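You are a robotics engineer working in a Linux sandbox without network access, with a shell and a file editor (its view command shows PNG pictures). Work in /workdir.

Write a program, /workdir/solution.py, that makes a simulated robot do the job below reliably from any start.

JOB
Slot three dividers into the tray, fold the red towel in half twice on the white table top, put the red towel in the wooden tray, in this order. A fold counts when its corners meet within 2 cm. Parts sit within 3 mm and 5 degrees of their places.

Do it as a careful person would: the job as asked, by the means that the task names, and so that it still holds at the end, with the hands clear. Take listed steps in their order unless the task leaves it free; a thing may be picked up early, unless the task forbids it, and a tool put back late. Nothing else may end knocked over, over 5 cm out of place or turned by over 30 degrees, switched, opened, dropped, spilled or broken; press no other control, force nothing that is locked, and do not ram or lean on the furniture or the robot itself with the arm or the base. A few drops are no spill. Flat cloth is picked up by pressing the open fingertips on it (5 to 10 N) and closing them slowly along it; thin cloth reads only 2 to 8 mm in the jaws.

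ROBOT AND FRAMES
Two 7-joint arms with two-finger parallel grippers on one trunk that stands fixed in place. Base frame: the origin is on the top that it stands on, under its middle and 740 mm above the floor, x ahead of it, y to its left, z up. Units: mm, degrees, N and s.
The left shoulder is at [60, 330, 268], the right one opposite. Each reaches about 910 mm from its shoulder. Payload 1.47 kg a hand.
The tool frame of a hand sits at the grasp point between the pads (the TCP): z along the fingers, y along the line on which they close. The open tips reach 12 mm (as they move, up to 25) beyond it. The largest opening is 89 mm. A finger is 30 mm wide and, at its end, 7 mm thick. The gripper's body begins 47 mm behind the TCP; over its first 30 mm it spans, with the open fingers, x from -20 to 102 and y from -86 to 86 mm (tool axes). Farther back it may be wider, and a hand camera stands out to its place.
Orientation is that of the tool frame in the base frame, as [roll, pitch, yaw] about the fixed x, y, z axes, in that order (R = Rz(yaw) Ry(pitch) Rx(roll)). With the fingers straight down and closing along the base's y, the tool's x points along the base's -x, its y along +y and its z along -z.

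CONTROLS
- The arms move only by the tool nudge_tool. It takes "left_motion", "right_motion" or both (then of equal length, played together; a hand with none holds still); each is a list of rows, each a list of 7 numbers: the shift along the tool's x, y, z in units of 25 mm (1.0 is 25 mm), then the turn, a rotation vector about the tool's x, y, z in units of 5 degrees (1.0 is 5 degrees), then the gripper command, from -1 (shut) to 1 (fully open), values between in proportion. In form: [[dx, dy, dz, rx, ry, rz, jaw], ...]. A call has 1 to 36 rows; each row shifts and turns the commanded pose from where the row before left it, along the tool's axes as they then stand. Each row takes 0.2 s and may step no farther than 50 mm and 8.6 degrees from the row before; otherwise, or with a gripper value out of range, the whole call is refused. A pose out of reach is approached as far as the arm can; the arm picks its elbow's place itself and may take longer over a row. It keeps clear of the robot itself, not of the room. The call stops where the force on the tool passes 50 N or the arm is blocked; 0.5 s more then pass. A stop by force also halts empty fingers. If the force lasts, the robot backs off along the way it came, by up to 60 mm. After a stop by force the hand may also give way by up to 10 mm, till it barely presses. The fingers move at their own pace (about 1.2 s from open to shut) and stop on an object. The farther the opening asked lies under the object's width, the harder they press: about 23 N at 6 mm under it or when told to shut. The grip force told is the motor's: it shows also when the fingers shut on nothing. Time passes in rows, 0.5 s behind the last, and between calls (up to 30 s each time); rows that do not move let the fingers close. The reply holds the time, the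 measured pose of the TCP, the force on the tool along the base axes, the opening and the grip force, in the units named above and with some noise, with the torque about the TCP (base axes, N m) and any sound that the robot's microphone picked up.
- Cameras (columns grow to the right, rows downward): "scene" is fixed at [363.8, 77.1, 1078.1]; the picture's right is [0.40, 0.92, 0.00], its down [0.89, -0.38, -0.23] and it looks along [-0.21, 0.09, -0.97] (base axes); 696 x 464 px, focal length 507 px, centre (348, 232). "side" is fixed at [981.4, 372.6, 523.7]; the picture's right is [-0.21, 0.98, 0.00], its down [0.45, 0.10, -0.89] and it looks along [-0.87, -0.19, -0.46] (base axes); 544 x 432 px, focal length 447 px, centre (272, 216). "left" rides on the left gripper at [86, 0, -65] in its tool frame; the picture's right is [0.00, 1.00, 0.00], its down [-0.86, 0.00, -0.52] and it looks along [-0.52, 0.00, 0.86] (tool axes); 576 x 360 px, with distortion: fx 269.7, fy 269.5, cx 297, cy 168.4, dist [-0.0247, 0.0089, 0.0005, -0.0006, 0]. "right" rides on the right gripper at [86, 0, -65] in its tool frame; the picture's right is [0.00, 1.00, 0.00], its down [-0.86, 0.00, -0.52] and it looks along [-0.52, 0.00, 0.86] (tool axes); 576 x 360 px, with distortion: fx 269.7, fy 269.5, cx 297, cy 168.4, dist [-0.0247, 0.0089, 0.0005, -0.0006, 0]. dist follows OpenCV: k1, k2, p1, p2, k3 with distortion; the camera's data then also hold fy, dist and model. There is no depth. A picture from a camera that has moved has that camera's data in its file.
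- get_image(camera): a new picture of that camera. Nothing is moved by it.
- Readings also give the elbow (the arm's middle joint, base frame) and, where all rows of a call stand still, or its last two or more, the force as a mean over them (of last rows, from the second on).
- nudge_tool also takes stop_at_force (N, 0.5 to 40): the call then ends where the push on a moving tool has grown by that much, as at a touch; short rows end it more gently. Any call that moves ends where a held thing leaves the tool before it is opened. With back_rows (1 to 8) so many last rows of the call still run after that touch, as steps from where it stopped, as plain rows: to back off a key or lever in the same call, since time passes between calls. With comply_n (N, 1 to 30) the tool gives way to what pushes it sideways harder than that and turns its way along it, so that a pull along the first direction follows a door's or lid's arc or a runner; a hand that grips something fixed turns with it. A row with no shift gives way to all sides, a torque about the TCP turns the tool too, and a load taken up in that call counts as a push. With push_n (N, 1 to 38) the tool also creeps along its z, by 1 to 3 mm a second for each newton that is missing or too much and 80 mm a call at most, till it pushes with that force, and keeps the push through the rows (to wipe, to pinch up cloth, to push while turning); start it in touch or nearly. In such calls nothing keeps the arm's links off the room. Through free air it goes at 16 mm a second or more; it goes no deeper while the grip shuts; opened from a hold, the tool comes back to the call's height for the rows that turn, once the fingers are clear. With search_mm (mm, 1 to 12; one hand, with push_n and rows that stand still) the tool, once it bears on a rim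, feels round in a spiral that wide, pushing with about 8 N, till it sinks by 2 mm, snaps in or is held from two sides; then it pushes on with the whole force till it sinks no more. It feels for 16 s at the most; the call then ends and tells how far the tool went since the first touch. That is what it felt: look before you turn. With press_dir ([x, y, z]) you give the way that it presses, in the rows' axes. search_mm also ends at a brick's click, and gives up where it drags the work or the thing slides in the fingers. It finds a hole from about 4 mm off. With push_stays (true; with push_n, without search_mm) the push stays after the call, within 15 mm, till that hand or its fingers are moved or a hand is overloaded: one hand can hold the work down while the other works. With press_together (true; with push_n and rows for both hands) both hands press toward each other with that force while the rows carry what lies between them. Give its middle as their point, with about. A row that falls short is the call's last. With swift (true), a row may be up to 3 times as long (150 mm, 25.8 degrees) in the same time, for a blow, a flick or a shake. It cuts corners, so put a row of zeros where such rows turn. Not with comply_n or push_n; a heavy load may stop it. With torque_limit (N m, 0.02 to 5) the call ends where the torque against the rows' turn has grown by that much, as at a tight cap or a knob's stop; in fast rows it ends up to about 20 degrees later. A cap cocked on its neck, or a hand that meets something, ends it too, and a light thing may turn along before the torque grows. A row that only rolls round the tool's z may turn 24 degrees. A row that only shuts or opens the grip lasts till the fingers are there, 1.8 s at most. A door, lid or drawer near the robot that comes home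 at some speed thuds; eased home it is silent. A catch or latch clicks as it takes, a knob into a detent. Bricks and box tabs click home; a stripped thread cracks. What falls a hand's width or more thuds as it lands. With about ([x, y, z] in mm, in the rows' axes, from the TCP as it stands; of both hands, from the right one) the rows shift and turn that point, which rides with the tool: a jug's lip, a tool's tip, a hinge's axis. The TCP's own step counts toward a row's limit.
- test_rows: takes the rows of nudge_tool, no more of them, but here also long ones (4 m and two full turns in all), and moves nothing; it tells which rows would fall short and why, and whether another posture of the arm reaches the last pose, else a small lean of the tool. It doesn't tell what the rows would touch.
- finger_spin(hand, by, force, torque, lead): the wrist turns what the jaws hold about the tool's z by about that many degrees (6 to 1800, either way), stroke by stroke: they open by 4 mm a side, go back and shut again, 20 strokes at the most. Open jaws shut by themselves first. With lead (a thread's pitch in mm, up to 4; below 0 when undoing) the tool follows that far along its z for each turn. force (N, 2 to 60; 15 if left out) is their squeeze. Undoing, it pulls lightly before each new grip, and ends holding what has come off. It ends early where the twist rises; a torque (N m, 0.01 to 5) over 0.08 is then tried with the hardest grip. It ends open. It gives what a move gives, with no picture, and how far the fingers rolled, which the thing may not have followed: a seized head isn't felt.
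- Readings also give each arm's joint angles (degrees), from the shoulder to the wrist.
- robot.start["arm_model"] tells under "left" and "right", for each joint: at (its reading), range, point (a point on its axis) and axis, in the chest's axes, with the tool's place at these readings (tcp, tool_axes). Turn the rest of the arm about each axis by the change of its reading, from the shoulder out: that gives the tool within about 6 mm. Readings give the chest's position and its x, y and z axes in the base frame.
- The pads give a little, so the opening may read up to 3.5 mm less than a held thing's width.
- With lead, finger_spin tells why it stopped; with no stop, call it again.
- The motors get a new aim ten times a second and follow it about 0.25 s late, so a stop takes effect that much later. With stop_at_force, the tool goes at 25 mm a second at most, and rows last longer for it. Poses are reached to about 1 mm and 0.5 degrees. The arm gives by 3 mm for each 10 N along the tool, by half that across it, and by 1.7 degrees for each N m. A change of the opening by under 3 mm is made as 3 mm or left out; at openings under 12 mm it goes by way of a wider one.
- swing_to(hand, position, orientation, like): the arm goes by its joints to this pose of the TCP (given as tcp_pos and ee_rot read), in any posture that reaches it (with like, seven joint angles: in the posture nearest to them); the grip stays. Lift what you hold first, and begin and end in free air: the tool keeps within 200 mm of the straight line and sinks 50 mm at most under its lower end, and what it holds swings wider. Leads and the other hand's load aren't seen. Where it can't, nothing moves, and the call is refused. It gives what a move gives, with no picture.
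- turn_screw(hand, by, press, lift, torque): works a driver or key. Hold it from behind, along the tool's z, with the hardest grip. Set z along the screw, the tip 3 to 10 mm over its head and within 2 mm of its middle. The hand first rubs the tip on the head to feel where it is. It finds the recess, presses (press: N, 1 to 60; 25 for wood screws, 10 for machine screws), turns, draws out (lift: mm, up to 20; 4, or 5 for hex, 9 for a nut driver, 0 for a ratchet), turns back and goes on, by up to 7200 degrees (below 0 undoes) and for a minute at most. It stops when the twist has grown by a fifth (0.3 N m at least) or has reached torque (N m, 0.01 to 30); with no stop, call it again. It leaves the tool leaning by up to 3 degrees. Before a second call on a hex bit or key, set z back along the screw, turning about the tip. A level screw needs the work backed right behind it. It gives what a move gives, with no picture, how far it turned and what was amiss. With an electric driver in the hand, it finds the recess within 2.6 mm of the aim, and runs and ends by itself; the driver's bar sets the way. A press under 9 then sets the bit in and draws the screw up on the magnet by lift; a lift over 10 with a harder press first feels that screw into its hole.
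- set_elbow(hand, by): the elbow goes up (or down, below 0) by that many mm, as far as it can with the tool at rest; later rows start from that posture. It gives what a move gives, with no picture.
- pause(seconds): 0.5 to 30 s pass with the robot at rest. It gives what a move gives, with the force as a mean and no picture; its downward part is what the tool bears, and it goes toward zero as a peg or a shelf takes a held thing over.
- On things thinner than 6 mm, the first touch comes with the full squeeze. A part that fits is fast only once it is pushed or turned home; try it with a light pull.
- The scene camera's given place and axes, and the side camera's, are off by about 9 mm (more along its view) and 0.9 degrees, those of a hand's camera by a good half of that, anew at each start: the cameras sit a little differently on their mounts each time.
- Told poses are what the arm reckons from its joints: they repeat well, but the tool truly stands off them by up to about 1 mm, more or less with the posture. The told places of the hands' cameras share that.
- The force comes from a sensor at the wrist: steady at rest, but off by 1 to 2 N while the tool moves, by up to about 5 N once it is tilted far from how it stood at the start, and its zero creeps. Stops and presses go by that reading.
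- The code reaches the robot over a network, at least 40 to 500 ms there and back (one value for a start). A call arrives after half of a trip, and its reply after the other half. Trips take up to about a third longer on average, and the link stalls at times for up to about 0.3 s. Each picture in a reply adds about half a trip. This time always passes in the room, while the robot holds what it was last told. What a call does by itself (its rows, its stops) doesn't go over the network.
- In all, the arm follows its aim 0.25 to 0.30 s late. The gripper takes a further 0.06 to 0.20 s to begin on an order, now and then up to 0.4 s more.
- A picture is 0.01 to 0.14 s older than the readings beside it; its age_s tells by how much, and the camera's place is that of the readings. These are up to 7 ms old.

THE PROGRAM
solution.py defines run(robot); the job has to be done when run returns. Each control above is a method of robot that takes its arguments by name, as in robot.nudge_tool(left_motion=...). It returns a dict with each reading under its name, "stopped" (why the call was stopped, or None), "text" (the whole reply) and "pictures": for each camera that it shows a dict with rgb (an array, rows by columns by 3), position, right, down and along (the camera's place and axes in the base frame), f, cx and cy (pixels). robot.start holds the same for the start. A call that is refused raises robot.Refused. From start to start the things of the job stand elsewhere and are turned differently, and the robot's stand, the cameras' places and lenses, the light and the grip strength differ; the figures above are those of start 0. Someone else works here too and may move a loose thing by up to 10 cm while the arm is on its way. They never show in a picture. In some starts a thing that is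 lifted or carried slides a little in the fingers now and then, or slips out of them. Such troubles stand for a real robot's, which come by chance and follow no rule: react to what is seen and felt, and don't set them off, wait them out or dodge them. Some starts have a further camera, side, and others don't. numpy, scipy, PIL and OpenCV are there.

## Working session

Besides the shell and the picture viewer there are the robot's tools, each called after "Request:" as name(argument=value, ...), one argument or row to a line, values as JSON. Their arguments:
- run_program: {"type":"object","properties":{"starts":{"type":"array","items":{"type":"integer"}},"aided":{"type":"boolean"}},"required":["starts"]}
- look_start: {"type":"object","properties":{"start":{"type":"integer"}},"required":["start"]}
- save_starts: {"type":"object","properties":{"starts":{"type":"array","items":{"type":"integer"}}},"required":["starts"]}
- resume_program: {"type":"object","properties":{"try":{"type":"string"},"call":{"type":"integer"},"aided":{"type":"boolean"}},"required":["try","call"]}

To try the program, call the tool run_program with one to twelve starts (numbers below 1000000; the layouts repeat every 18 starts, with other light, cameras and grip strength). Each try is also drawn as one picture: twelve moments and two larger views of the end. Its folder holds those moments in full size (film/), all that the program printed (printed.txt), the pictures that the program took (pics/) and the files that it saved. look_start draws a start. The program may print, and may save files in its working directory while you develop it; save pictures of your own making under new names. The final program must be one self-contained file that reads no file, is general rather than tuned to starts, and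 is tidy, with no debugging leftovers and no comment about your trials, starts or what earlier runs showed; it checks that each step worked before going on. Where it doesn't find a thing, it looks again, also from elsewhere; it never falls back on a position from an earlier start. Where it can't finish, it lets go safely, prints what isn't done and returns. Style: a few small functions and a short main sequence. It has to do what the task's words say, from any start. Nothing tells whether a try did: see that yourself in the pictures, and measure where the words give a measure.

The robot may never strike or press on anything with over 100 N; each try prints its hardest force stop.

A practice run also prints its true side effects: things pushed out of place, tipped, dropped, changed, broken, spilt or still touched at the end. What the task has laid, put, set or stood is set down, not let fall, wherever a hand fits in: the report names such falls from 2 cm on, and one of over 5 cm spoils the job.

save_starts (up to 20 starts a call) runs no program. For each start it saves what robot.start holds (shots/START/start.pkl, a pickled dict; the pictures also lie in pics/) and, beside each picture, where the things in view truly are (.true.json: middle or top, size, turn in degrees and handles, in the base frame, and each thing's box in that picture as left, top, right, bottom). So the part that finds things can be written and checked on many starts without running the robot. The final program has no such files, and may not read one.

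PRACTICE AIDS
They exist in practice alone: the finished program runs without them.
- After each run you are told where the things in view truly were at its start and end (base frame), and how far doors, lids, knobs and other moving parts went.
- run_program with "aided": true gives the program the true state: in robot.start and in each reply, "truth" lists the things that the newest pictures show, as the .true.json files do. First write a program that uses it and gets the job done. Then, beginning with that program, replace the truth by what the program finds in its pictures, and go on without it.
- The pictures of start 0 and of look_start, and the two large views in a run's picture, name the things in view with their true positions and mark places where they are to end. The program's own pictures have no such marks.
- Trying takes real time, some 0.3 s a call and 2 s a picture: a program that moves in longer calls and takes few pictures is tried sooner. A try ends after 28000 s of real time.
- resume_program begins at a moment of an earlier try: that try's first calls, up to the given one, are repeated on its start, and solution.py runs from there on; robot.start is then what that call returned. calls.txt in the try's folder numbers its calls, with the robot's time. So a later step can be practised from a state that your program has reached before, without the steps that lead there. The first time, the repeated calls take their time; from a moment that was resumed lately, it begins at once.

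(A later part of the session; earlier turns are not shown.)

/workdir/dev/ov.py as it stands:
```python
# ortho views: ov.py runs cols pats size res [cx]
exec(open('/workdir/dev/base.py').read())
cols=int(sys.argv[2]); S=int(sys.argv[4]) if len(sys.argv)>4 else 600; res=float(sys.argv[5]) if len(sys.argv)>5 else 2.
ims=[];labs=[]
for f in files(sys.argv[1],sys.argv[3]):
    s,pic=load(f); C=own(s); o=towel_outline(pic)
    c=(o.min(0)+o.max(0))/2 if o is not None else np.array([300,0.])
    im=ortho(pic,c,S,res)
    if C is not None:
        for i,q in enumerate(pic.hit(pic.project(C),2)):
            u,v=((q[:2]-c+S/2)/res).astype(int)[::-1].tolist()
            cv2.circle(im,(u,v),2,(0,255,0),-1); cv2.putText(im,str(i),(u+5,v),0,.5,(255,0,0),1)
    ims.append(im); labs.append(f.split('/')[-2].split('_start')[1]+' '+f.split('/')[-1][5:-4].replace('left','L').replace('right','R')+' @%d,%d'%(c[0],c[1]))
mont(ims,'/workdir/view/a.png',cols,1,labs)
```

```bash
cd /workdir; cut -c1-230 runs/019_start6/log.txt; cut -c1-230 runs/019_start4/log.txt; python3 dev/ov.py '019_start4,019_start6' 6 'unfold,takecorner' 600 2
```

```text
  T #1 park t 3.5 call 2 ([[185, -196, 1], [287, -238, 3], [398, -54, 1], [226, -36, 1]], 0.22, 66.0)
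  T #2 park t 8.2 call 4 ([[185, -196, 1], [287, -238, 3], [398, -54, 1], [226, -36, 1]], 0.22, 66.0)
  T #3 unfold t 13.1 call 7 ([[185, -196, 1], [287, -238, 3], [398, -54, 1], [226, -36, 1]], 0.22, 66.0)
corners []
== cycle 0 None None
  T #4 unfold t 16.6 call 10 ([[185, -196, 1], [287, -238, 3], [398, -54, 1], [226, -36, 1]], 0.22, 66.0)
corners []
  S heap t 29.3 call 15 | l [360 330 430   0  10] F[0.1, 0.1, 0.2] w88.9 | r [ 284 -126   48   43    0] F[-0.1, 0.2, 0.3] w12.1 
  T #5 hang t 39.6 call 20 ([[336, -23, 128], [331, 62, 283], [292, -6, 388], [357, -4, 188]], 0.1, 531.0)
  S trailed t 47.0 call 21 | l [360 330 430   0  10] F[0.0, 0.0, 0.4] w88.9 | r [ 332 -439  169  -70    0] F[-0.1, 0.1, 0.0] w2.7 
  T #6 unfold t 51.2 call 24 ([[376, -178, 7], [321, -285, 19], [308, -401, 21], [369, -228, 1]], 0.25, 160.0)
corners [([268.0, -264.0], -8, 1, 'right', np.float64(1.94))]
STOP 54.5 stopped in row 7 (right hand): the force on the tool passed its limit at 61 N (the readings are from after the stop); the commanded pose is now the me
tip [ 376.7 -183. ] [ 348.7 -255. ] 68.74949449286676
  T #1 park t 3.5 call 2 ([[170, -180, 14], [279, -217, 1], [411, -76, 1], [257, 4, 1]], 0.23, 67.0)
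  T #2 park t 8.0 call 4 ([[170, -180, 14], [279, -217, 1], [411, -76, 1], [257, 4, 1]], 0.23, 67.0)
  T #3 unfold t 12.5 call 7 ([[170, -180, 14], [279, -217, 1], [411, -76, 1], [257, 4, 1]], 0.23, 67.0)
corners [([261.0, -2.0], -69, 2, 'left', np.float64(1.91))]
== cycle 0 None None
  T #4 unfold t 15.9 call 10 ([[170, -180, 14], [279, -217, 1], [411, -76, 1], [257, 4, 1]], 0.23, 67.0)
corners [([261.0, -2.0], -69, 3, None, np.float64(1.99))]
  S heap t 30.7 call 15 | l [360 330 430   0  10] F[-0.1, -0.1, -0.2] w88.8 | r [ 285 -113   49   44    0] F[-0.1, -0.1, 0.0] w3.1 
  T #5 hang t 40.5 call 20 ([[401, 42, 178], [346, 33, 277], [299, -25, 411], [377, -46, 379]], 0.12, 534.0)
  S trailed t 47.5 call 21 | l [360 330 430   0  10] F[0.0, -0.1, 0.1] w88.8 | r [ 331 -441  169  -70    0] F[-0.4, 0.1, -0.3] w3.1 
  T #6 unfold t 51.5 call 24 ([[417, -195, 1], [334, -246, 3], [297, -430, 42], [384, -503, 1]], 0.26, 162.0)
corners []
STOP 54.4 stopped in row 7 (right hand): the force on the tool passed its limit at 58 N (the readings are from after the stop); the commanded pose is now the me
tip [ 395.8 -188.3] [ 355.8 -252.3] 57.9946167919165
  S pinched t 74.0 call 33 | l [ 355 -250   54   58    0] F[0.0, -0.3, 0.2] w3.6 | r [ 360 -330  430    0   10] F[0.2, -0.3, 0.0] w45.6 
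== cycle 1 left None
  T #7 hang t 80.0 call 38 ([[394, -200, 143], [351, -246, 144], [267, -435, 51], [384, -485, 1]], 0.27, 181.0)
  S trailed t 84.1 call 39 | l [330  40 172  70   0] F[0.4, -0.2, 0.0] w3.6 | r [ 360 -330  430    0   10] F[0.2, -0.2, 0.0] w45.6 
  T #8 unfold t 87.1 call 42 ([[357, 98, 142], [325, 44, 144], [293, -300, 1], [386, -183, 1]], 0.31, 180.0)
corners [([294.0, -297.0], 47, 2, 'left', np.float64(1.09))]
tip [ 297.9 -296. ] [ 345.9 -240. ] -130.6012946450045
  S pinched t 105.7 call 47 | l [330  40 171  70   0] F[0.4, -0.4, 0.1] w3.6 | r [ 344 -241   58  229    0] F[0.0, -0.2, 0.0] w2.4 
  S slack t 110.2 call 49 | l [399 -48 380  80   0] F[0.5, -0.1, -0.8] w3.6 | r [ 400 -351  380  -80    0] F[-0.2, 0.2, -0.1] w2.4 
stretch 366.98965328868906 [np.float64(-0.1), np.float64(0.1), np.float64(0.1), np.float64(0.0), np.float64(0.1), np.float64(0.6), np.float64(1.0), np.float64(1.4)]
  S taut t 118.1 call 57 | l [400 -16 380  80   0] F[0.3, -1.4, -0.3] w3.6 | r [ 401 -384  380  -80    0] F[0.0, 1.6, -0.1] w2.4 
  T #9 diagonal t 118.1 call 58 ([[419, 43, 350], [354, -56, 200], [375, -449, 353], [418, -266, 143]], 0.18, 388.0)
  T #10 diaglaid t 124.9 call 61 ([[285, 38, 108], [291, -56, 1], [234, -439, 110], [390, -266, 13]], 0.3, 147.0)
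  T #11 both t 124.9 call 62 ([[284, 39, 108], [291, -56, 1], [234, -439, 110], [390, -266, 13]], 0.3, 146.0)
  T #12 both t 124.9 call 63 ([[284, 39, 108], [291, -56, 1], [234, -439, 110], [390, -266, 13]], 0.3, 146.0)
  T #13 unfold t 135.4 call 69 ([[310, 36, 1], [275, -74, 1], [243, -446, 114], [392, -272, 13]], 0.39, 134.0)
corners []
== cycle 2 right None
  T #14 hang t 146.8 call 74 ([[348, 76, 70], [359, -19, 148], [343, -83, 522], [389, 25, 282]], 0.1, 538.0)
  S trailed t 153.8 call 75 | l [360 331 430   0  10] F[0.2, -0.1, 0.2] w88.8 | r [ 332 -441  172  -70    0] F[-0.1, 0.1, -0.1] w2.4 
  T #15 unfold t 157.0 call 78 ([[416, -56, 1], [336, -208, 1], [336, -514, 149], [358, -317, 1]], 0.32, 167.0)
corners []
tip [408.5 -56.3] [ 368.5 -120.3] 57.9946167919165
  S pinched t 170.7 call 83 | l [ 368 -119   56   58    0] F[0.6, -0.4, -0.1] w2.4 | r [ 332 -441  172  -70    0] F[-0.1, 0.0, 0.0] w2.4 
  S slack t 176.0 call 85 | l [400 -28 380  80   0] F[0.3, 0.0, 0.0] w2.4 | r [ 399 -372  380  -80    0] F[-0.3, -0.1, -0.3] w2.4 
stretch 392.28094632145996 [np.float64(0.4), np.float64(0.2), np.float64(0.4), np.float64(0.6), np.float64(1.1), np.float64(1.9)]
  S taut t 182.1 call 91 | l [400  -4 379  80   0] F[0.4, -2.1, -0.1] w2.4 | r [ 399 -396  379  -80    0] F[0.1, 1.6, -0.3] w2.4 
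  T #16 diagonal t 182.1 call 92 ([[430, 63, 322], [378, -96, 166], [378, -463, 350], [408, -284, 137]], 0.15, 372.0)
  T #17 diaglaid t 188.8 call 95 ([[295, 61, 82], [327, -105, 1], [232, -447, 102], [393, -296, 2]], 0.32, 130.0)
  T #18 both t 188.8 call 96 ([[294, 61, 82], [327, -105, 1], [232, -447, 102], [393, -296, 2]], 0.32, 130.0)
  T #19 both t 188.8 call 97 ([[294, 61, 82], [327, -105, 1], [232, -447, 102], [393, -296, 2]], 0.32, 130.0)
  T #20 unfold t 198.9 call 103 ([[294, 64, 86], [337, -88, 1], [253, -432, 1], [390, -275, 13]], 0.36, 130.0)
corners []
== cycle 3 left None
STOP 206.4 stopped in row 15 (right hand): the force on the tool passed its limit at 60 N (the readings are from after the stop) (hand on the other arm); the com
  T #21 hang t 208.7 call 108 ([[389, -238, 397], [345, -318, 247], [292, -349, 11], [363, -355, 69]], 0.1, 454.0)
  S trailed t 214.3 call 109 | l [330  40 170  70   0] F[0.0, -0.4, 0.0] w2.4 | r [ 363 -353  446   -2   12] F[-0.4, -0.4, -0.1] w88.3 
  T #22 unfold t 216.7 call 112 ([[394, 95, 137], [320, -32, 1], [365, -371, 1], [383, -205, 12]], 0.31, 163.0)
corners []
tip [ 367.1 -365.9] [ 355.1 -293.9] -80.53767779197439
  S pinched t 231.5 call 117 | l [330  40 170  70   0] F[0.1, -0.7, -0.1] w2.4 | r [ 354 -294   58  -81    0] F[-0.3, -0.2, 0.0] w10.3 
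  S slack t 236.2 call 119 | l [400 -23 380  80   0] F[0.2, -0.4, -0.6] w2.4 | r [ 399 -378  380  -80    0] F[-0.4, -0.1, -0.1] w10.3 
stretch 401.29620716899865 [np.float64(0.1), np.float64(0.0), np.float64(0.2), np.float64(0.6), np.float64(1.0), np.float64(1.6)]
  S taut t 243.4 call 125 | l [400   2 380  80   0] F[0.2, -2.0, -0.4] w2.4 | r [ 400 -402  380  -80    0] F[-0.2, 1.5, -0.2] w10.3 
  T #23 diagonal t 243.4 call 126 ([[431, 70, 326], [374, -113, 175], [402, -469, 330], [407, -268, 120]], 0.13, 372.0)
  T #24 diaglaid t 249.9 call 129 ([[298, 65, 89], [322, -111, 1], [258, -463, 89], [414, -274, 13]], 0.32, 133.0)
  T #25 both t 249.9 call 130 ([[299, 64, 89], [322, -111, 1], [258, -463, 89], [414, -274, 13]], 0.32, 133.0)
  T #26 both t 249.9 call 131 ([[299, 65, 89], [322, -111, 1], [258, -463, 89], [414, -274, 13]], 0.32, 133.0)
  T #27 unfold t 260.0 call 137 ([[323, 12, 1], [323, -129, 1], [254, -460, 87], [420, -287, 13]], 0.39, 127.0)
corners []
== cycle 4 right None
  T #28 hang t 272.5 call 142 ([[343, -10, 65], [291, -49, 193], [369, -74, 515], [362, -46, 250]], 0.1, 533.0)
  S trailed t 279.4 call 143 | l [360 329 430   0  10] F[0.3, -0.1, -0.2] w88.8 | r [ 331 -440  171  -70    0] F[-0.5, -0.1, -0.2] w10.0 
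  T #29 unfold t 283.5 call 146 ([[369, -108, 1], [294, -232, 1], [360, -505, 129], [355, -336, 1]], 0.28, 160.0)
corners []
tip [369.6 -69. ] [ 321.6 -129. ] 51.34019174590991
STOP 294.4 stopped in row 8 (left hand): the held thing left the tool; the commanded pose is now the measured one
  S pinched t 298.1 call 152 | l [ 321 -127   55   51    0] F[0.1, -0.5, -0.2] w3.1 | r [ 332 -440  171  -70    0] F[-0.3, 0.1, -0.2] w10.0 
  S slack t 302.8 call 154 | l [401 -33 379  80   0] F[0.2, -0.3, -0.3] w3.1 | r [ 401 -366  380  -80    0] F[0.1, -0.2, -0.4] w10.3 
stretch 373.57783199727163 [np.float64(0.1), np.float64(0.3), np.float64(0.4), np.float64(1.0), np.float64(1.6)]
  S taut t 307.8 call 159 | l [400 -13 381  80   0] F[0.1, -2.0, -0.1] w3.1 | r [ 400 -386  380  -80    0] F[-0.2, 1.3, 0.2] w10.3 
  T #30 diagonal t 307.8 call 160 ([[434, 39, 334], [374, -77, 223], [401, -450, 320], [402, -249, 123]], 0.15, 381.0)
  T #31 diaglaid t 314.7 call 163 ([[298, 36, 93], [276, -73, 11], [262, -442, 77], [381, -244, 1]], 0.29, 141.0)
  T #32 both t 314.7 call 164 ([[299, 36, 93], [276, -73, 11], [262, -442, 77], [381, -244, 1]], 0.29, 141.0)
  T #33 both t 314.7 call 165 ([[299, 36, 93], [276, -73, 11], [262, -442, 77], [381, -244, 1]], 0.29, 141.0)
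  T #34 unfold t 324.8 call 171 ([[298, 46, 95], [280, -49, 8], [251, -412, 5], [380, -226, 1]], 0.33, 140.0)
corners []
== cycle 5 left None
STOP 332.2 stopped in row 15 (right hand): the force on the tool passed its limit at 60 N (the readings are from after the stop) (hand on the other arm); the com
  T #35 hang t 334.7 call 176 ([[384, -248, 387], [332, -311, 294], [325, -311, 27], [328, -274, 98]], 0.08, 447.0)
```

```bash
cd /workdir/dev; wc -l *.py; cat mk.sh; cat lib1.py
```

```text
   26 base.py
  126 cam.py
   45 dbg.py
   15 e1.py
   69 e10.py
   24 e11.py
   20 e12.py
   16 e13.py
   13 e14.py
   16 e15.py
   14 e2.py
   23 e3.py
   20 e4.py
   14 e5.py
   30 e6.py
   21 e7.py
   56 e8.py
   14 e9.py
   23 geo.py
    8 l7.py
   63 lib0.py
  157 lib1.py
   16 mont.py
   14 ov.py
   12 sv.py
   16 t1.py
   69 t2.py
   43 t3.py
   23 t4.py
   14 t5.py
   31 t6.py
   16 t7.py
   14 tc.py
  190 tow.py
   88 tv.py
   72 vis0.py
   86 vis1.py
 1517 total
#!/bin/bash
cd /workdir; cat dev/lib1.py dev/cam.py dev/tv.py dev/dbg.py $(for f in "$@"; do echo dev/$f.py; done) > solution.py; python3 -m py_compile solution.py && python3 -m pyflakes solution.py 2>/dev/null | grep undefined
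from collections import namedtuple
from functools import cached_property
from itertools import product

import numpy as np
import cv2
from scipy.ndimage import gaussian_filter1d, map_coordinates, minimum_filter1d
from scipy.optimize import least_squares
from scipy.spatial.transform import Rotation

HANDS = ('left', 'right')
SHOULDER = {'left': np.array([60., 330.]), 'right': np.array([60., -330.])}
OTHER = {'left': 'right', 'right': 'left'}
SIDE = {'left': 1, 'right': -1}
OPEN = 89.


def wrap(angle, period=360.):
    return (angle + period / 2) % period - period / 2


def bearing(v):
    return np.degrees(np.arctan2(v[1], v[0]))


def unit(angle):
    return np.array([np.cos(np.radians(angle)), np.sin(np.radians(angle))])


def attitude(heading, pitch=0.):
    """Tool axes: fingers down, camera side toward `heading`, fingers swung to that side by `pitch`."""
    return Rotation.from_euler('ZXY', [heading, 180, pitch], degrees=True).as_matrix()


def lean(hand, point):
    """Outward tilt of the tool for points that an upright tool doesn't reach."""
    v = point[:2] - SHOULDER[hand]
    beyond = max(0., np.hypot(np.hypot(*v) - 76, point[2] - 22) - 625)
    within = max(0., 290 - np.hypot(*v)) * np.clip((point[2] - 40) / 120, 0, 1)
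    return Rotation.from_rotvec(np.r_[unit(bearing(v) - 90), 0] * (.28 * beyond - .2 * within), degrees=True).as_matrix()


def tool_axes(hand, pose):
    return lean(hand, pose) @ attitude(*pose[3:])


class Rig:
    def __init__(self, robot):
        self.robot, self.state = robot, robot.start
        self.jaw = {hand: OPEN for hand in HANDS}
        self.mount = {}

    def call(self, name, **args):
        reply = getattr(self.robot, name)(**args)
        if 't' in reply:
            self.state = reply
        return reply

    def read(self, hand, what):
        return np.array(self.state[f'{hand}_{what}'], float)

    def axes(self, hand):
        return Rotation.from_euler('xyz', self.read(hand, 'ee_rot'), degrees=True).as_matrix()

    def pose(self, hand):
        """[x, y, z, heading, pitch]"""
        R = lean(hand, self.read(hand, 'tcp_pos')).T @ self.axes(hand)
        heading = bearing(R[:, 1]) + 90
        return np.r_[self.read(hand, 'tcp_pos'), heading, np.degrees(np.arctan2(R[:2, 2] @ unit(heading), -R[2, 2]))]

    def polar(self, hand, pose):
        v = pose[:2] - SHOULDER[hand]
        return np.array([np.hypot(*v), bearing(v), pose[2], wrap(pose[3] - bearing(v)), pose[4]])

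    def path(self, hand, goal, arc, n):
        a, b = self.polar(hand, self.pose(hand)), self.polar(hand, goal)
        s = np.linspace(0, 1, n + 1)[:, None]
        q = a + (b - a) * s
        xy = SHOULDER[hand] + q[:, :1] * unit(q[:, 1]).T if arc else self.pose(hand)[:2] * (1 - s) + goal[:2] * s
        return np.c_[xy, q[:, 2], q[:, 1] + q[:, 3], q[:, 4]]

    def follow(self, paths, jaws=None, **options):
        rows = {}
        for hand, path in paths.items():
            p, R = self.read(hand, 'tcp_pos'), self.axes(hand)
            rows[hand] = []
            for i, pose in enumerate(path):
                Q = tool_axes(hand, pose)
                turn = Rotation.from_matrix(R.T @ Q).as_rotvec(degrees=True)
                jaw = self.jaw[hand] if jaws is None else jaws[hand][i]
                rows[hand].append(np.r_[R.T @ (pose[:3] - p) / 25, turn / 5, 2 * jaw / OPEN - 1].tolist())
                p, R = pose[:3], Q
        for i in range(0, len(path), 36):
            reply = self.call('nudge_tool', **{f'{hand}_motion': r[i:i + 36] for hand, r in rows.items()}, **options)
            if reply['stopped']:
                break
        return reply['stopped']

    def move(self, goals, step=45., arc=False, **options):
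        goals = {hand: np.array(goal, float) for hand, goal in goals.items()}
        n = 1
        for hand, goal in goals.items():
            path = self.path(hand, goal, arc, 20)
            turns = Rotation.from_matrix([tool_axes(hand, pose) for pose in path])
            n = max(n, 20 * np.linalg.norm(np.diff(path[:, :3], axis=0), axis=1).max() / step,
                    20 * np.degrees((turns[:-1].inv() * turns[1:]).magnitude()).max() / 7.5)
        return self.follow({hand: self.path(hand, goal, arc, int(np.ceil(n)))[1:] for hand, goal in goals.items()}, **options)

    def posture(self, hand, pose):
        """Joint angles for a pose, with the elbow in the upright plane through the shoulder."""
        model = self.robot.start['arm_model'][hand]
        points, axes = np.array(model['point']), np.array(model['axis'])
        target = pose[:3] - self.robot.start['chest position']

        def miss(free):
            turns = Rotation.from_rotvec(axes * (np.insert(free, 2, 0) - model['at'])[:, None], degrees=True).as_matrix()
            p, R = np.array(model['tcp']), np.array(model['tool_axes']).T
            for point, turn in zip(points[::-1], turns[::-1]):
                p, R = point + turn @ (p - point), turn @ R
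            return np.r_[p - target, 100 * (R - tool_axes(hand, pose)).ravel()]

        sign = -axes[0, 2]
        _, azimuth, _, twist, _ = self.polar(hand, pose)
        return np.insert(least_squares(miss, [-sign * azimuth, -10, 130, 0, 60, sign * twist]).x, 2, 0)

    def swing(self, hand, goal):
        goal = np.array(goal, float)
        sweep = abs(self.polar(hand, goal)[1] - self.polar(hand, self.pose(hand))[1])
        for pose in self.path(hand, goal, True, int(sweep // 70) + 1)[1:]:
            angles = Rotation.from_matrix(tool_axes(hand, pose)).as_euler('xyz', degrees=True)
            stopped = self.call('swing_to', hand=hand, position=pose[:3].tolist(), orientation=angles.tolist(),
                                like=self.posture(hand, pose).tolist())['stopped']
            if stopped:
                return stopped

    def grip(self, openings, rows=1, **options):
        motions = {}
        for hand, opening in openings.items():
            steps = np.linspace(self.jaw[hand], opening, rows + 1)[1:]
            motions[f'{hand}_motion'] = [[0.] * 6 + [float(2 * s / OPEN - 1)] for s in steps]
            self.jaw[hand] = opening
        return self.call('nudge_tool', **motions, **options)['stopped']

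    def picture(self, hand):
        data = self.call('get_image', camera=hand)['pictures'][hand]
        if hand not in self.mount:
            self.mount[hand] = find_mount([self.robot.start['pictures'][hand], data])[0]
        tool, mount = np.array([data['right'], data['down'], data['along']]).T @ LENS_AXES, self.mount[hand]
        return Picture(data, self.read(hand, 'tcp_pos') + tool @ (LENS_AT + mount[:3]), LENS_AXES @ (tool @ turn(mount[3:])).T)

    def look(self, hand, spot, height, heading=0., pitch=12.):
        """Picture from `height` above `spot`."""
        self.swing(hand, [*(np.r_[spot[:2], height] - attitude(heading, pitch) @ LENS_AT), heading, pitch])
        return self.picture(hand)

    def park(self, hand):
        self.swing(hand, [*(SHOULDER[hand] + [300, 0]), 430, 0, 10])
```

```bash
cd /workdir/dev; cat cam.py; cat tv.py
```

```text
# ---------------------------------------------------------------- cameras
LENS_AT = np.array([86., 0., -64.5])
LENS_AXES = np.array([[0., 1., 0.], [-.856, 0., -.517], [-.517, 0., .856]])
FINGER = np.array([[[-12.6, 43.67, -20], [-12.6, 43.67, 6]], [[-10, 43.73, 11.2], [10, 43.55, 10.92]],
                   [[16.8, 46.9, 10.5], [16.8, 48.9, 10.55]], [[17.5, 50.3, 7], [17.5, 50.3, 0]],
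                   [[10, 56.8, -9], [10, 56.9, -18]]])       # outline of an open finger as its camera sees it


def turn(rotvec):
    return Rotation.from_rotvec(rotvec, degrees=True).as_matrix()


class Picture:
    def __init__(self, data, position, axes):
        self.data, self.position, self.axes = data, position, axes

    @cached_property
    def gray(self):
        return cv2.GaussianBlur(self.data['rgb'].astype(np.float32).mean(2), (0, 0), .6)

    @cached_property
    def colour(self):
        """Per pixel: log brightness, redness and yellowness, all zero on the white table."""
        L = np.log(cv2.GaussianBlur(self.data['rgb'].astype(np.float32), (0, 0), .7) + 4)
        light, red, yellow = L.mean(2), L[..., 0] - L[..., 1], L[..., 1] - L[..., 2]
        white = light > np.percentile(light, 80)
        return [c - np.median(c[white]) for c in (light, red, yellow)]

    def project(self, points):
        d = self.data
        Y = (points - self.position) @ self.axes.T
        x, y = (Y[..., i] / np.maximum(Y[..., 2], 1e-3) for i in (0, 1))
        k1, k2, p1, p2, _ = d['dist']
        r2 = np.minimum(x * x + y * y, 4)
        g = 1 + r2 * (k1 + r2 * k2)
        return np.stack([d['f'] * (x * g + 2 * p1 * x * y + p2 * (r2 + 2 * x * x)) + d['cx'],
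                         d['fy'] * (y * g + p1 * (r2 + 2 * y * y) + 2 * p2 * x * y) + d['cy']], -1)

    def hit(self, pixels, z):
        """Points at height z that these pixels show."""
        d = self.data
        K = np.array([[d['f'], 0, d['cx']], [0, d['fy'], d['cy']], [0, 0, 1]])
        flat = cv2.undistortPoints(np.array(pixels, float).reshape(-1, 1, 2), K, np.array(d['dist'], float))[:, 0]
        rays = np.c_[flat, np.ones(len(flat))] @ self.axes
        return self.position + rays * ((z - self.position[2]) / rays[:, 2:])


def pick(image, pixels):
    """Values of an image at pixel places; NaN outside of it."""
    flat = pixels.reshape(-1, 2).T[::-1]
    return map_coordinates(image, flat, order=1, cval=np.nan).reshape(pixels.shape[:-1])


def along(segments, spacing):
    """Points on line segments, and for each a point a little farther on."""
    points = [(a + (b - a) * s, a + (b - a) * (s + .001)) for a, b in segments
              for n in [int(np.linalg.norm(b - a) / spacing) + 2] for s in (np.arange(n) + .5) / n]
    return np.array(points).transpose(1, 0, 2)


def normals(pixels, onward):
    t = onward - pixels
    return t[:, ::-1] * [1, -1] / np.linalg.norm(t, axis=1, keepdims=True)


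def steepest(image, pixels, normal, reach):
    """Places near `pixels` where the image rises most steeply along `normal`, and that slope."""
    s = np.arange(-reach - .5, reach + .6, .25)
    profile = pick(image, pixels[:, None] + normal[:, None] * s[:, None])
    slope = gaussian_filter1d(np.nan_to_num(np.gradient(profile, .25, axis=1)), 2.5, axis=1)
    k, i = slope[:, 1:-1].argmax(1) + 1, np.arange(len(pixels))
    a, b, c = slope[i, k - 1], slope[i, k], slope[i, k + 1]
    offset = s[k] + .25 * np.clip((a - c) / np.minimum(2 * (a - 2 * b + c), -1e-9), -1, 1)
    return pixels + normal * offset[:, None], b * np.isfinite(profile).all(1)


def fit_edges(views, guess, reaches, prior, least):
    """Fit parameters so that model edges lie on rising edges of images; gives them and the share of edge found.

    `views` lists (image, model); model(q) gives pixels on the edges and pixels a little farther on, clockwise.
    """
    q = np.array(guess, float)
    for reach in reaches:
        found = []
        for image, model in views:
            pixels, onward = model(q)
            normal = normals(pixels, onward)
            found.append((model, normal, *steepest(image, pixels, normal, reach)))

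        def miss(p):
            return np.concatenate([((model(p)[0] - seen) * normal).sum(1) * (slope > least)
                                   for model, normal, seen, slope in found] + [(p - guess) * prior])

        fit = least_squares(miss, q, loss='cauchy', f_scale=reach / 6, diff_step=1e-5, max_nfev=30)
        q = fit.x
    slopes = np.concatenate([f[3] for f in found])
    return q, np.sum((slopes > least) & (np.abs(fit.fun[:len(slopes)]) < .8)) / max(1, np.sum(slopes != 0))


def find_mount(shots):
    """Shift and turn of a hand camera on its mount, from pictures of its own open fingers."""
    outline = along(np.r_[FINGER, FINGER[:, ::-1] * [1, -1, 1]], 1.2)

    def model(m):
        return Picture(shots[0], LENS_AT + m[:3], LENS_AXES @ turn(m[3:]).T).project(outline)

    images = [Picture(shot, None, None).gray for shot in shots]
    light, normal = np.log(np.max(images, axis=0) + 5), normals(*model(np.zeros(6)))

    def contrast(m):
        pixels = model(m)[0]
        return np.nansum(np.minimum(pick(light, pixels + 4 * normal) - pick(light, pixels - 4 * normal), .4))

    shifts = product(range(-14, 15, 2), range(-14, 15, 2), range(-12, 13, 4))
    guess = max((np.r_[LENS_AXES.T @ shift, 0, 0, 0] for shift in shifts), key=contrast)
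    return fit_edges([(image, model) for image in images], guess, (7, 4, 2.5), [0, 0, 0, .6, .6, .6], 3)


def box_outline(pic, centre, axes, size):
    """The edges of a box that bound it in a picture, clockwise, in the box's own axes."""
    corners = np.array(list(product((-.5, .5), repeat=3))) * size
    Y = (centre + corners @ axes.T - pic.position) @ pic.axes.T
    hull = cv2.convexHull((Y[:, :2] / Y[:, 2:]).astype(np.float32), returnPoints=False)[:, 0]
    return np.stack([corners[hull], corners[np.roll(hull, -1)]], 1)


# ---------------------------------------------------------------- seeing the towel
LONG, SHORT, CHECK = 430., 320., 45.
MARGINS = ((39, 29), (39, 19), (29, 19), (29, 29))    # per corner: first stripe along its long and its short edge
Corner = namedtuple('Corner', 'point inward name hand flaw')


def lifted(xy, z):
    return np.concatenate([xy, np.full(np.shape(xy)[:-1] + (1,), z)], -1)


def grid(xs, ys):
    return np.stack(np.meshgrid(xs, ys, indexing='ij'), -1).astype(float)


def redness(pic, xy, z=2.):
    _, red, yellow = pic.colour
    return pick(red - yellow * .8, pic.project(lifted(xy, z)))


def towel_outline(pic, z=2.):
    """The towel's outline on the table, a point every millimetre, or None."""
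    xy = grid(np.arange(-50, 650, 1.), np.arange(-560, 560, 1.))
    mask = (redness(pic, xy, z) > .42).astype(np.uint8)
    mask = cv2.morphologyEx(mask, cv2.MORPH_OPEN, np.ones((3, 3)))
    mask = cv2.morphologyEx(mask, cv2.MORPH_CLOSE, cv2.getStructuringElement(cv2.MORPH_ELLIPSE, (23, 23)))
    contours = [c for c in cv2.findContours(mask, cv2.RETR_EXTERNAL, cv2.CHAIN_APPROX_NONE)[0] if cv2.contourArea(c) > 900]
    if not contours:
        return None
    contour = max(contours, key=cv2.contourArea)[:, 0]
    points = gaussian_filter1d(xy[contour[:, 1], contour[:, 0]], 1., axis=0, mode='wrap')
    way = np.r_[0, np.cumsum(np.linalg.norm(np.diff(points, axis=0), axis=1))]
    points = np.stack([np.interp(np.arange(way[-1]), way, c) for c in points.T], 1)
    return points[::int(np.sign(cv2.contourArea(points.astype(np.float32), True)))]


def tips(outline, arm=20):
    """Indices of the outline's sharp convex points."""
    behind, ahead = np.roll(outline, arm, 0) - outline, np.roll(outline, -arm, 0) - outline
    angle = (bearing(behind.T) - bearing(ahead.T)) % 360
    return np.flatnonzero((angle == minimum_filter1d(angle, arm + 5, mode='wrap')) & (angle < 125))


def straight_edge(pic, side, inner):
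    """Line through the red stretches of a piece of outline: a point, its direction, and the scatter about it."""
    keep = np.ones(len(side), bool)
    for _ in range(2):
        middle = side[keep].mean(0)
        way = np.linalg.svd(side[keep] - middle)[2][0]
        way *= np.sign(way @ (side[-1] - side[0]))
        inward = unit(bearing(way) + 90 * inner)
        scatter = np.std((side[keep] - middle) @ inward)
        keep = minimum_filter1d(np.nan_to_num(redness(pic, side + 3 * inward)), 7) > .5
        if keep.sum() < 12:
            return middle, way, np.inf
    return middle, way, scatter


def plaid(s, first):
    """Redness, 0.25 to 1, at distance s from an edge whose first stripe lies at `first`."""
    return .25 + .75 * np.clip((np.abs(wrap(s - first, CHECK)) - 5.2) / 4 + .5, 0, 1)


def corners(pic, outline, debug=None):
    """Each tip of the outline as a corner of the towel; `flaw` is under 1 for a true corner that lies flat."""
    found, s, places = [], np.arange(4, 54.), np.arange(12, 50, .5)
    for i in tips(outline):
        sides = [outline[(i + way * np.arange(3, 58)) % len(outline)] for way in (1, -1)]
        middles, ways, scatters = zip(straight_edge(pic, sides[0], 1), straight_edge(pic, sides[1], -1))
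        ways, angle = np.array(ways), wrap(bearing(ways[1]) - bearing(ways[0]))
        if not 55 < angle < 125:
            continue
        point = middles[0] + ways[0] * np.linalg.solve(ways.T * [1, -1], middles[1] - middles[0])[0]
        beside = point + np.r_[np.c_[s - 10, 0 * s - 7], np.c_[0 * s - 7, s - 10]] @ ways
        patch = redness(pic, point + grid(s, s) @ ways)
        if not np.all(pick(pic.colour[0], pic.project(lifted(beside, 2.))) > -1) or np.isnan(patch).any():
            continue
        patch /= max(.5, np.percentile(patch, 85))
        firsts = [places[np.sum((plaid(s, places[:, None]) - side[:, :8].mean(1)) ** 2, 1).argmin()] for side in (patch, patch.T)]
        error = np.sqrt(np.mean((patch - np.outer(plaid(s, firsts[0]), plaid(s, firsts[1]))) ** 2))
        off, name, hand = min((np.linalg.norm(np.subtract(firsts, margins[::way])), name, hand)
                              for name, margins in enumerate(MARGINS) for way, hand in ((1, 'right'), (-1, 'left')))
        gap = np.linalg.norm(outline - point, axis=1).min()
        flaw = max(abs(angle - 90) / 10, max(scatters) / .9, gap / 5, error / .2, off / 4.5)
        found.append(Corner(point, bearing(ways.sum(0)), name, hand if name != 3 else None, flaw))
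        if debug is not None: debug.append([angle, max(scatters), gap, *firsts, error, off])
    return sorted(found, key=lambda corner: corner.flaw) if debug is None else found
```

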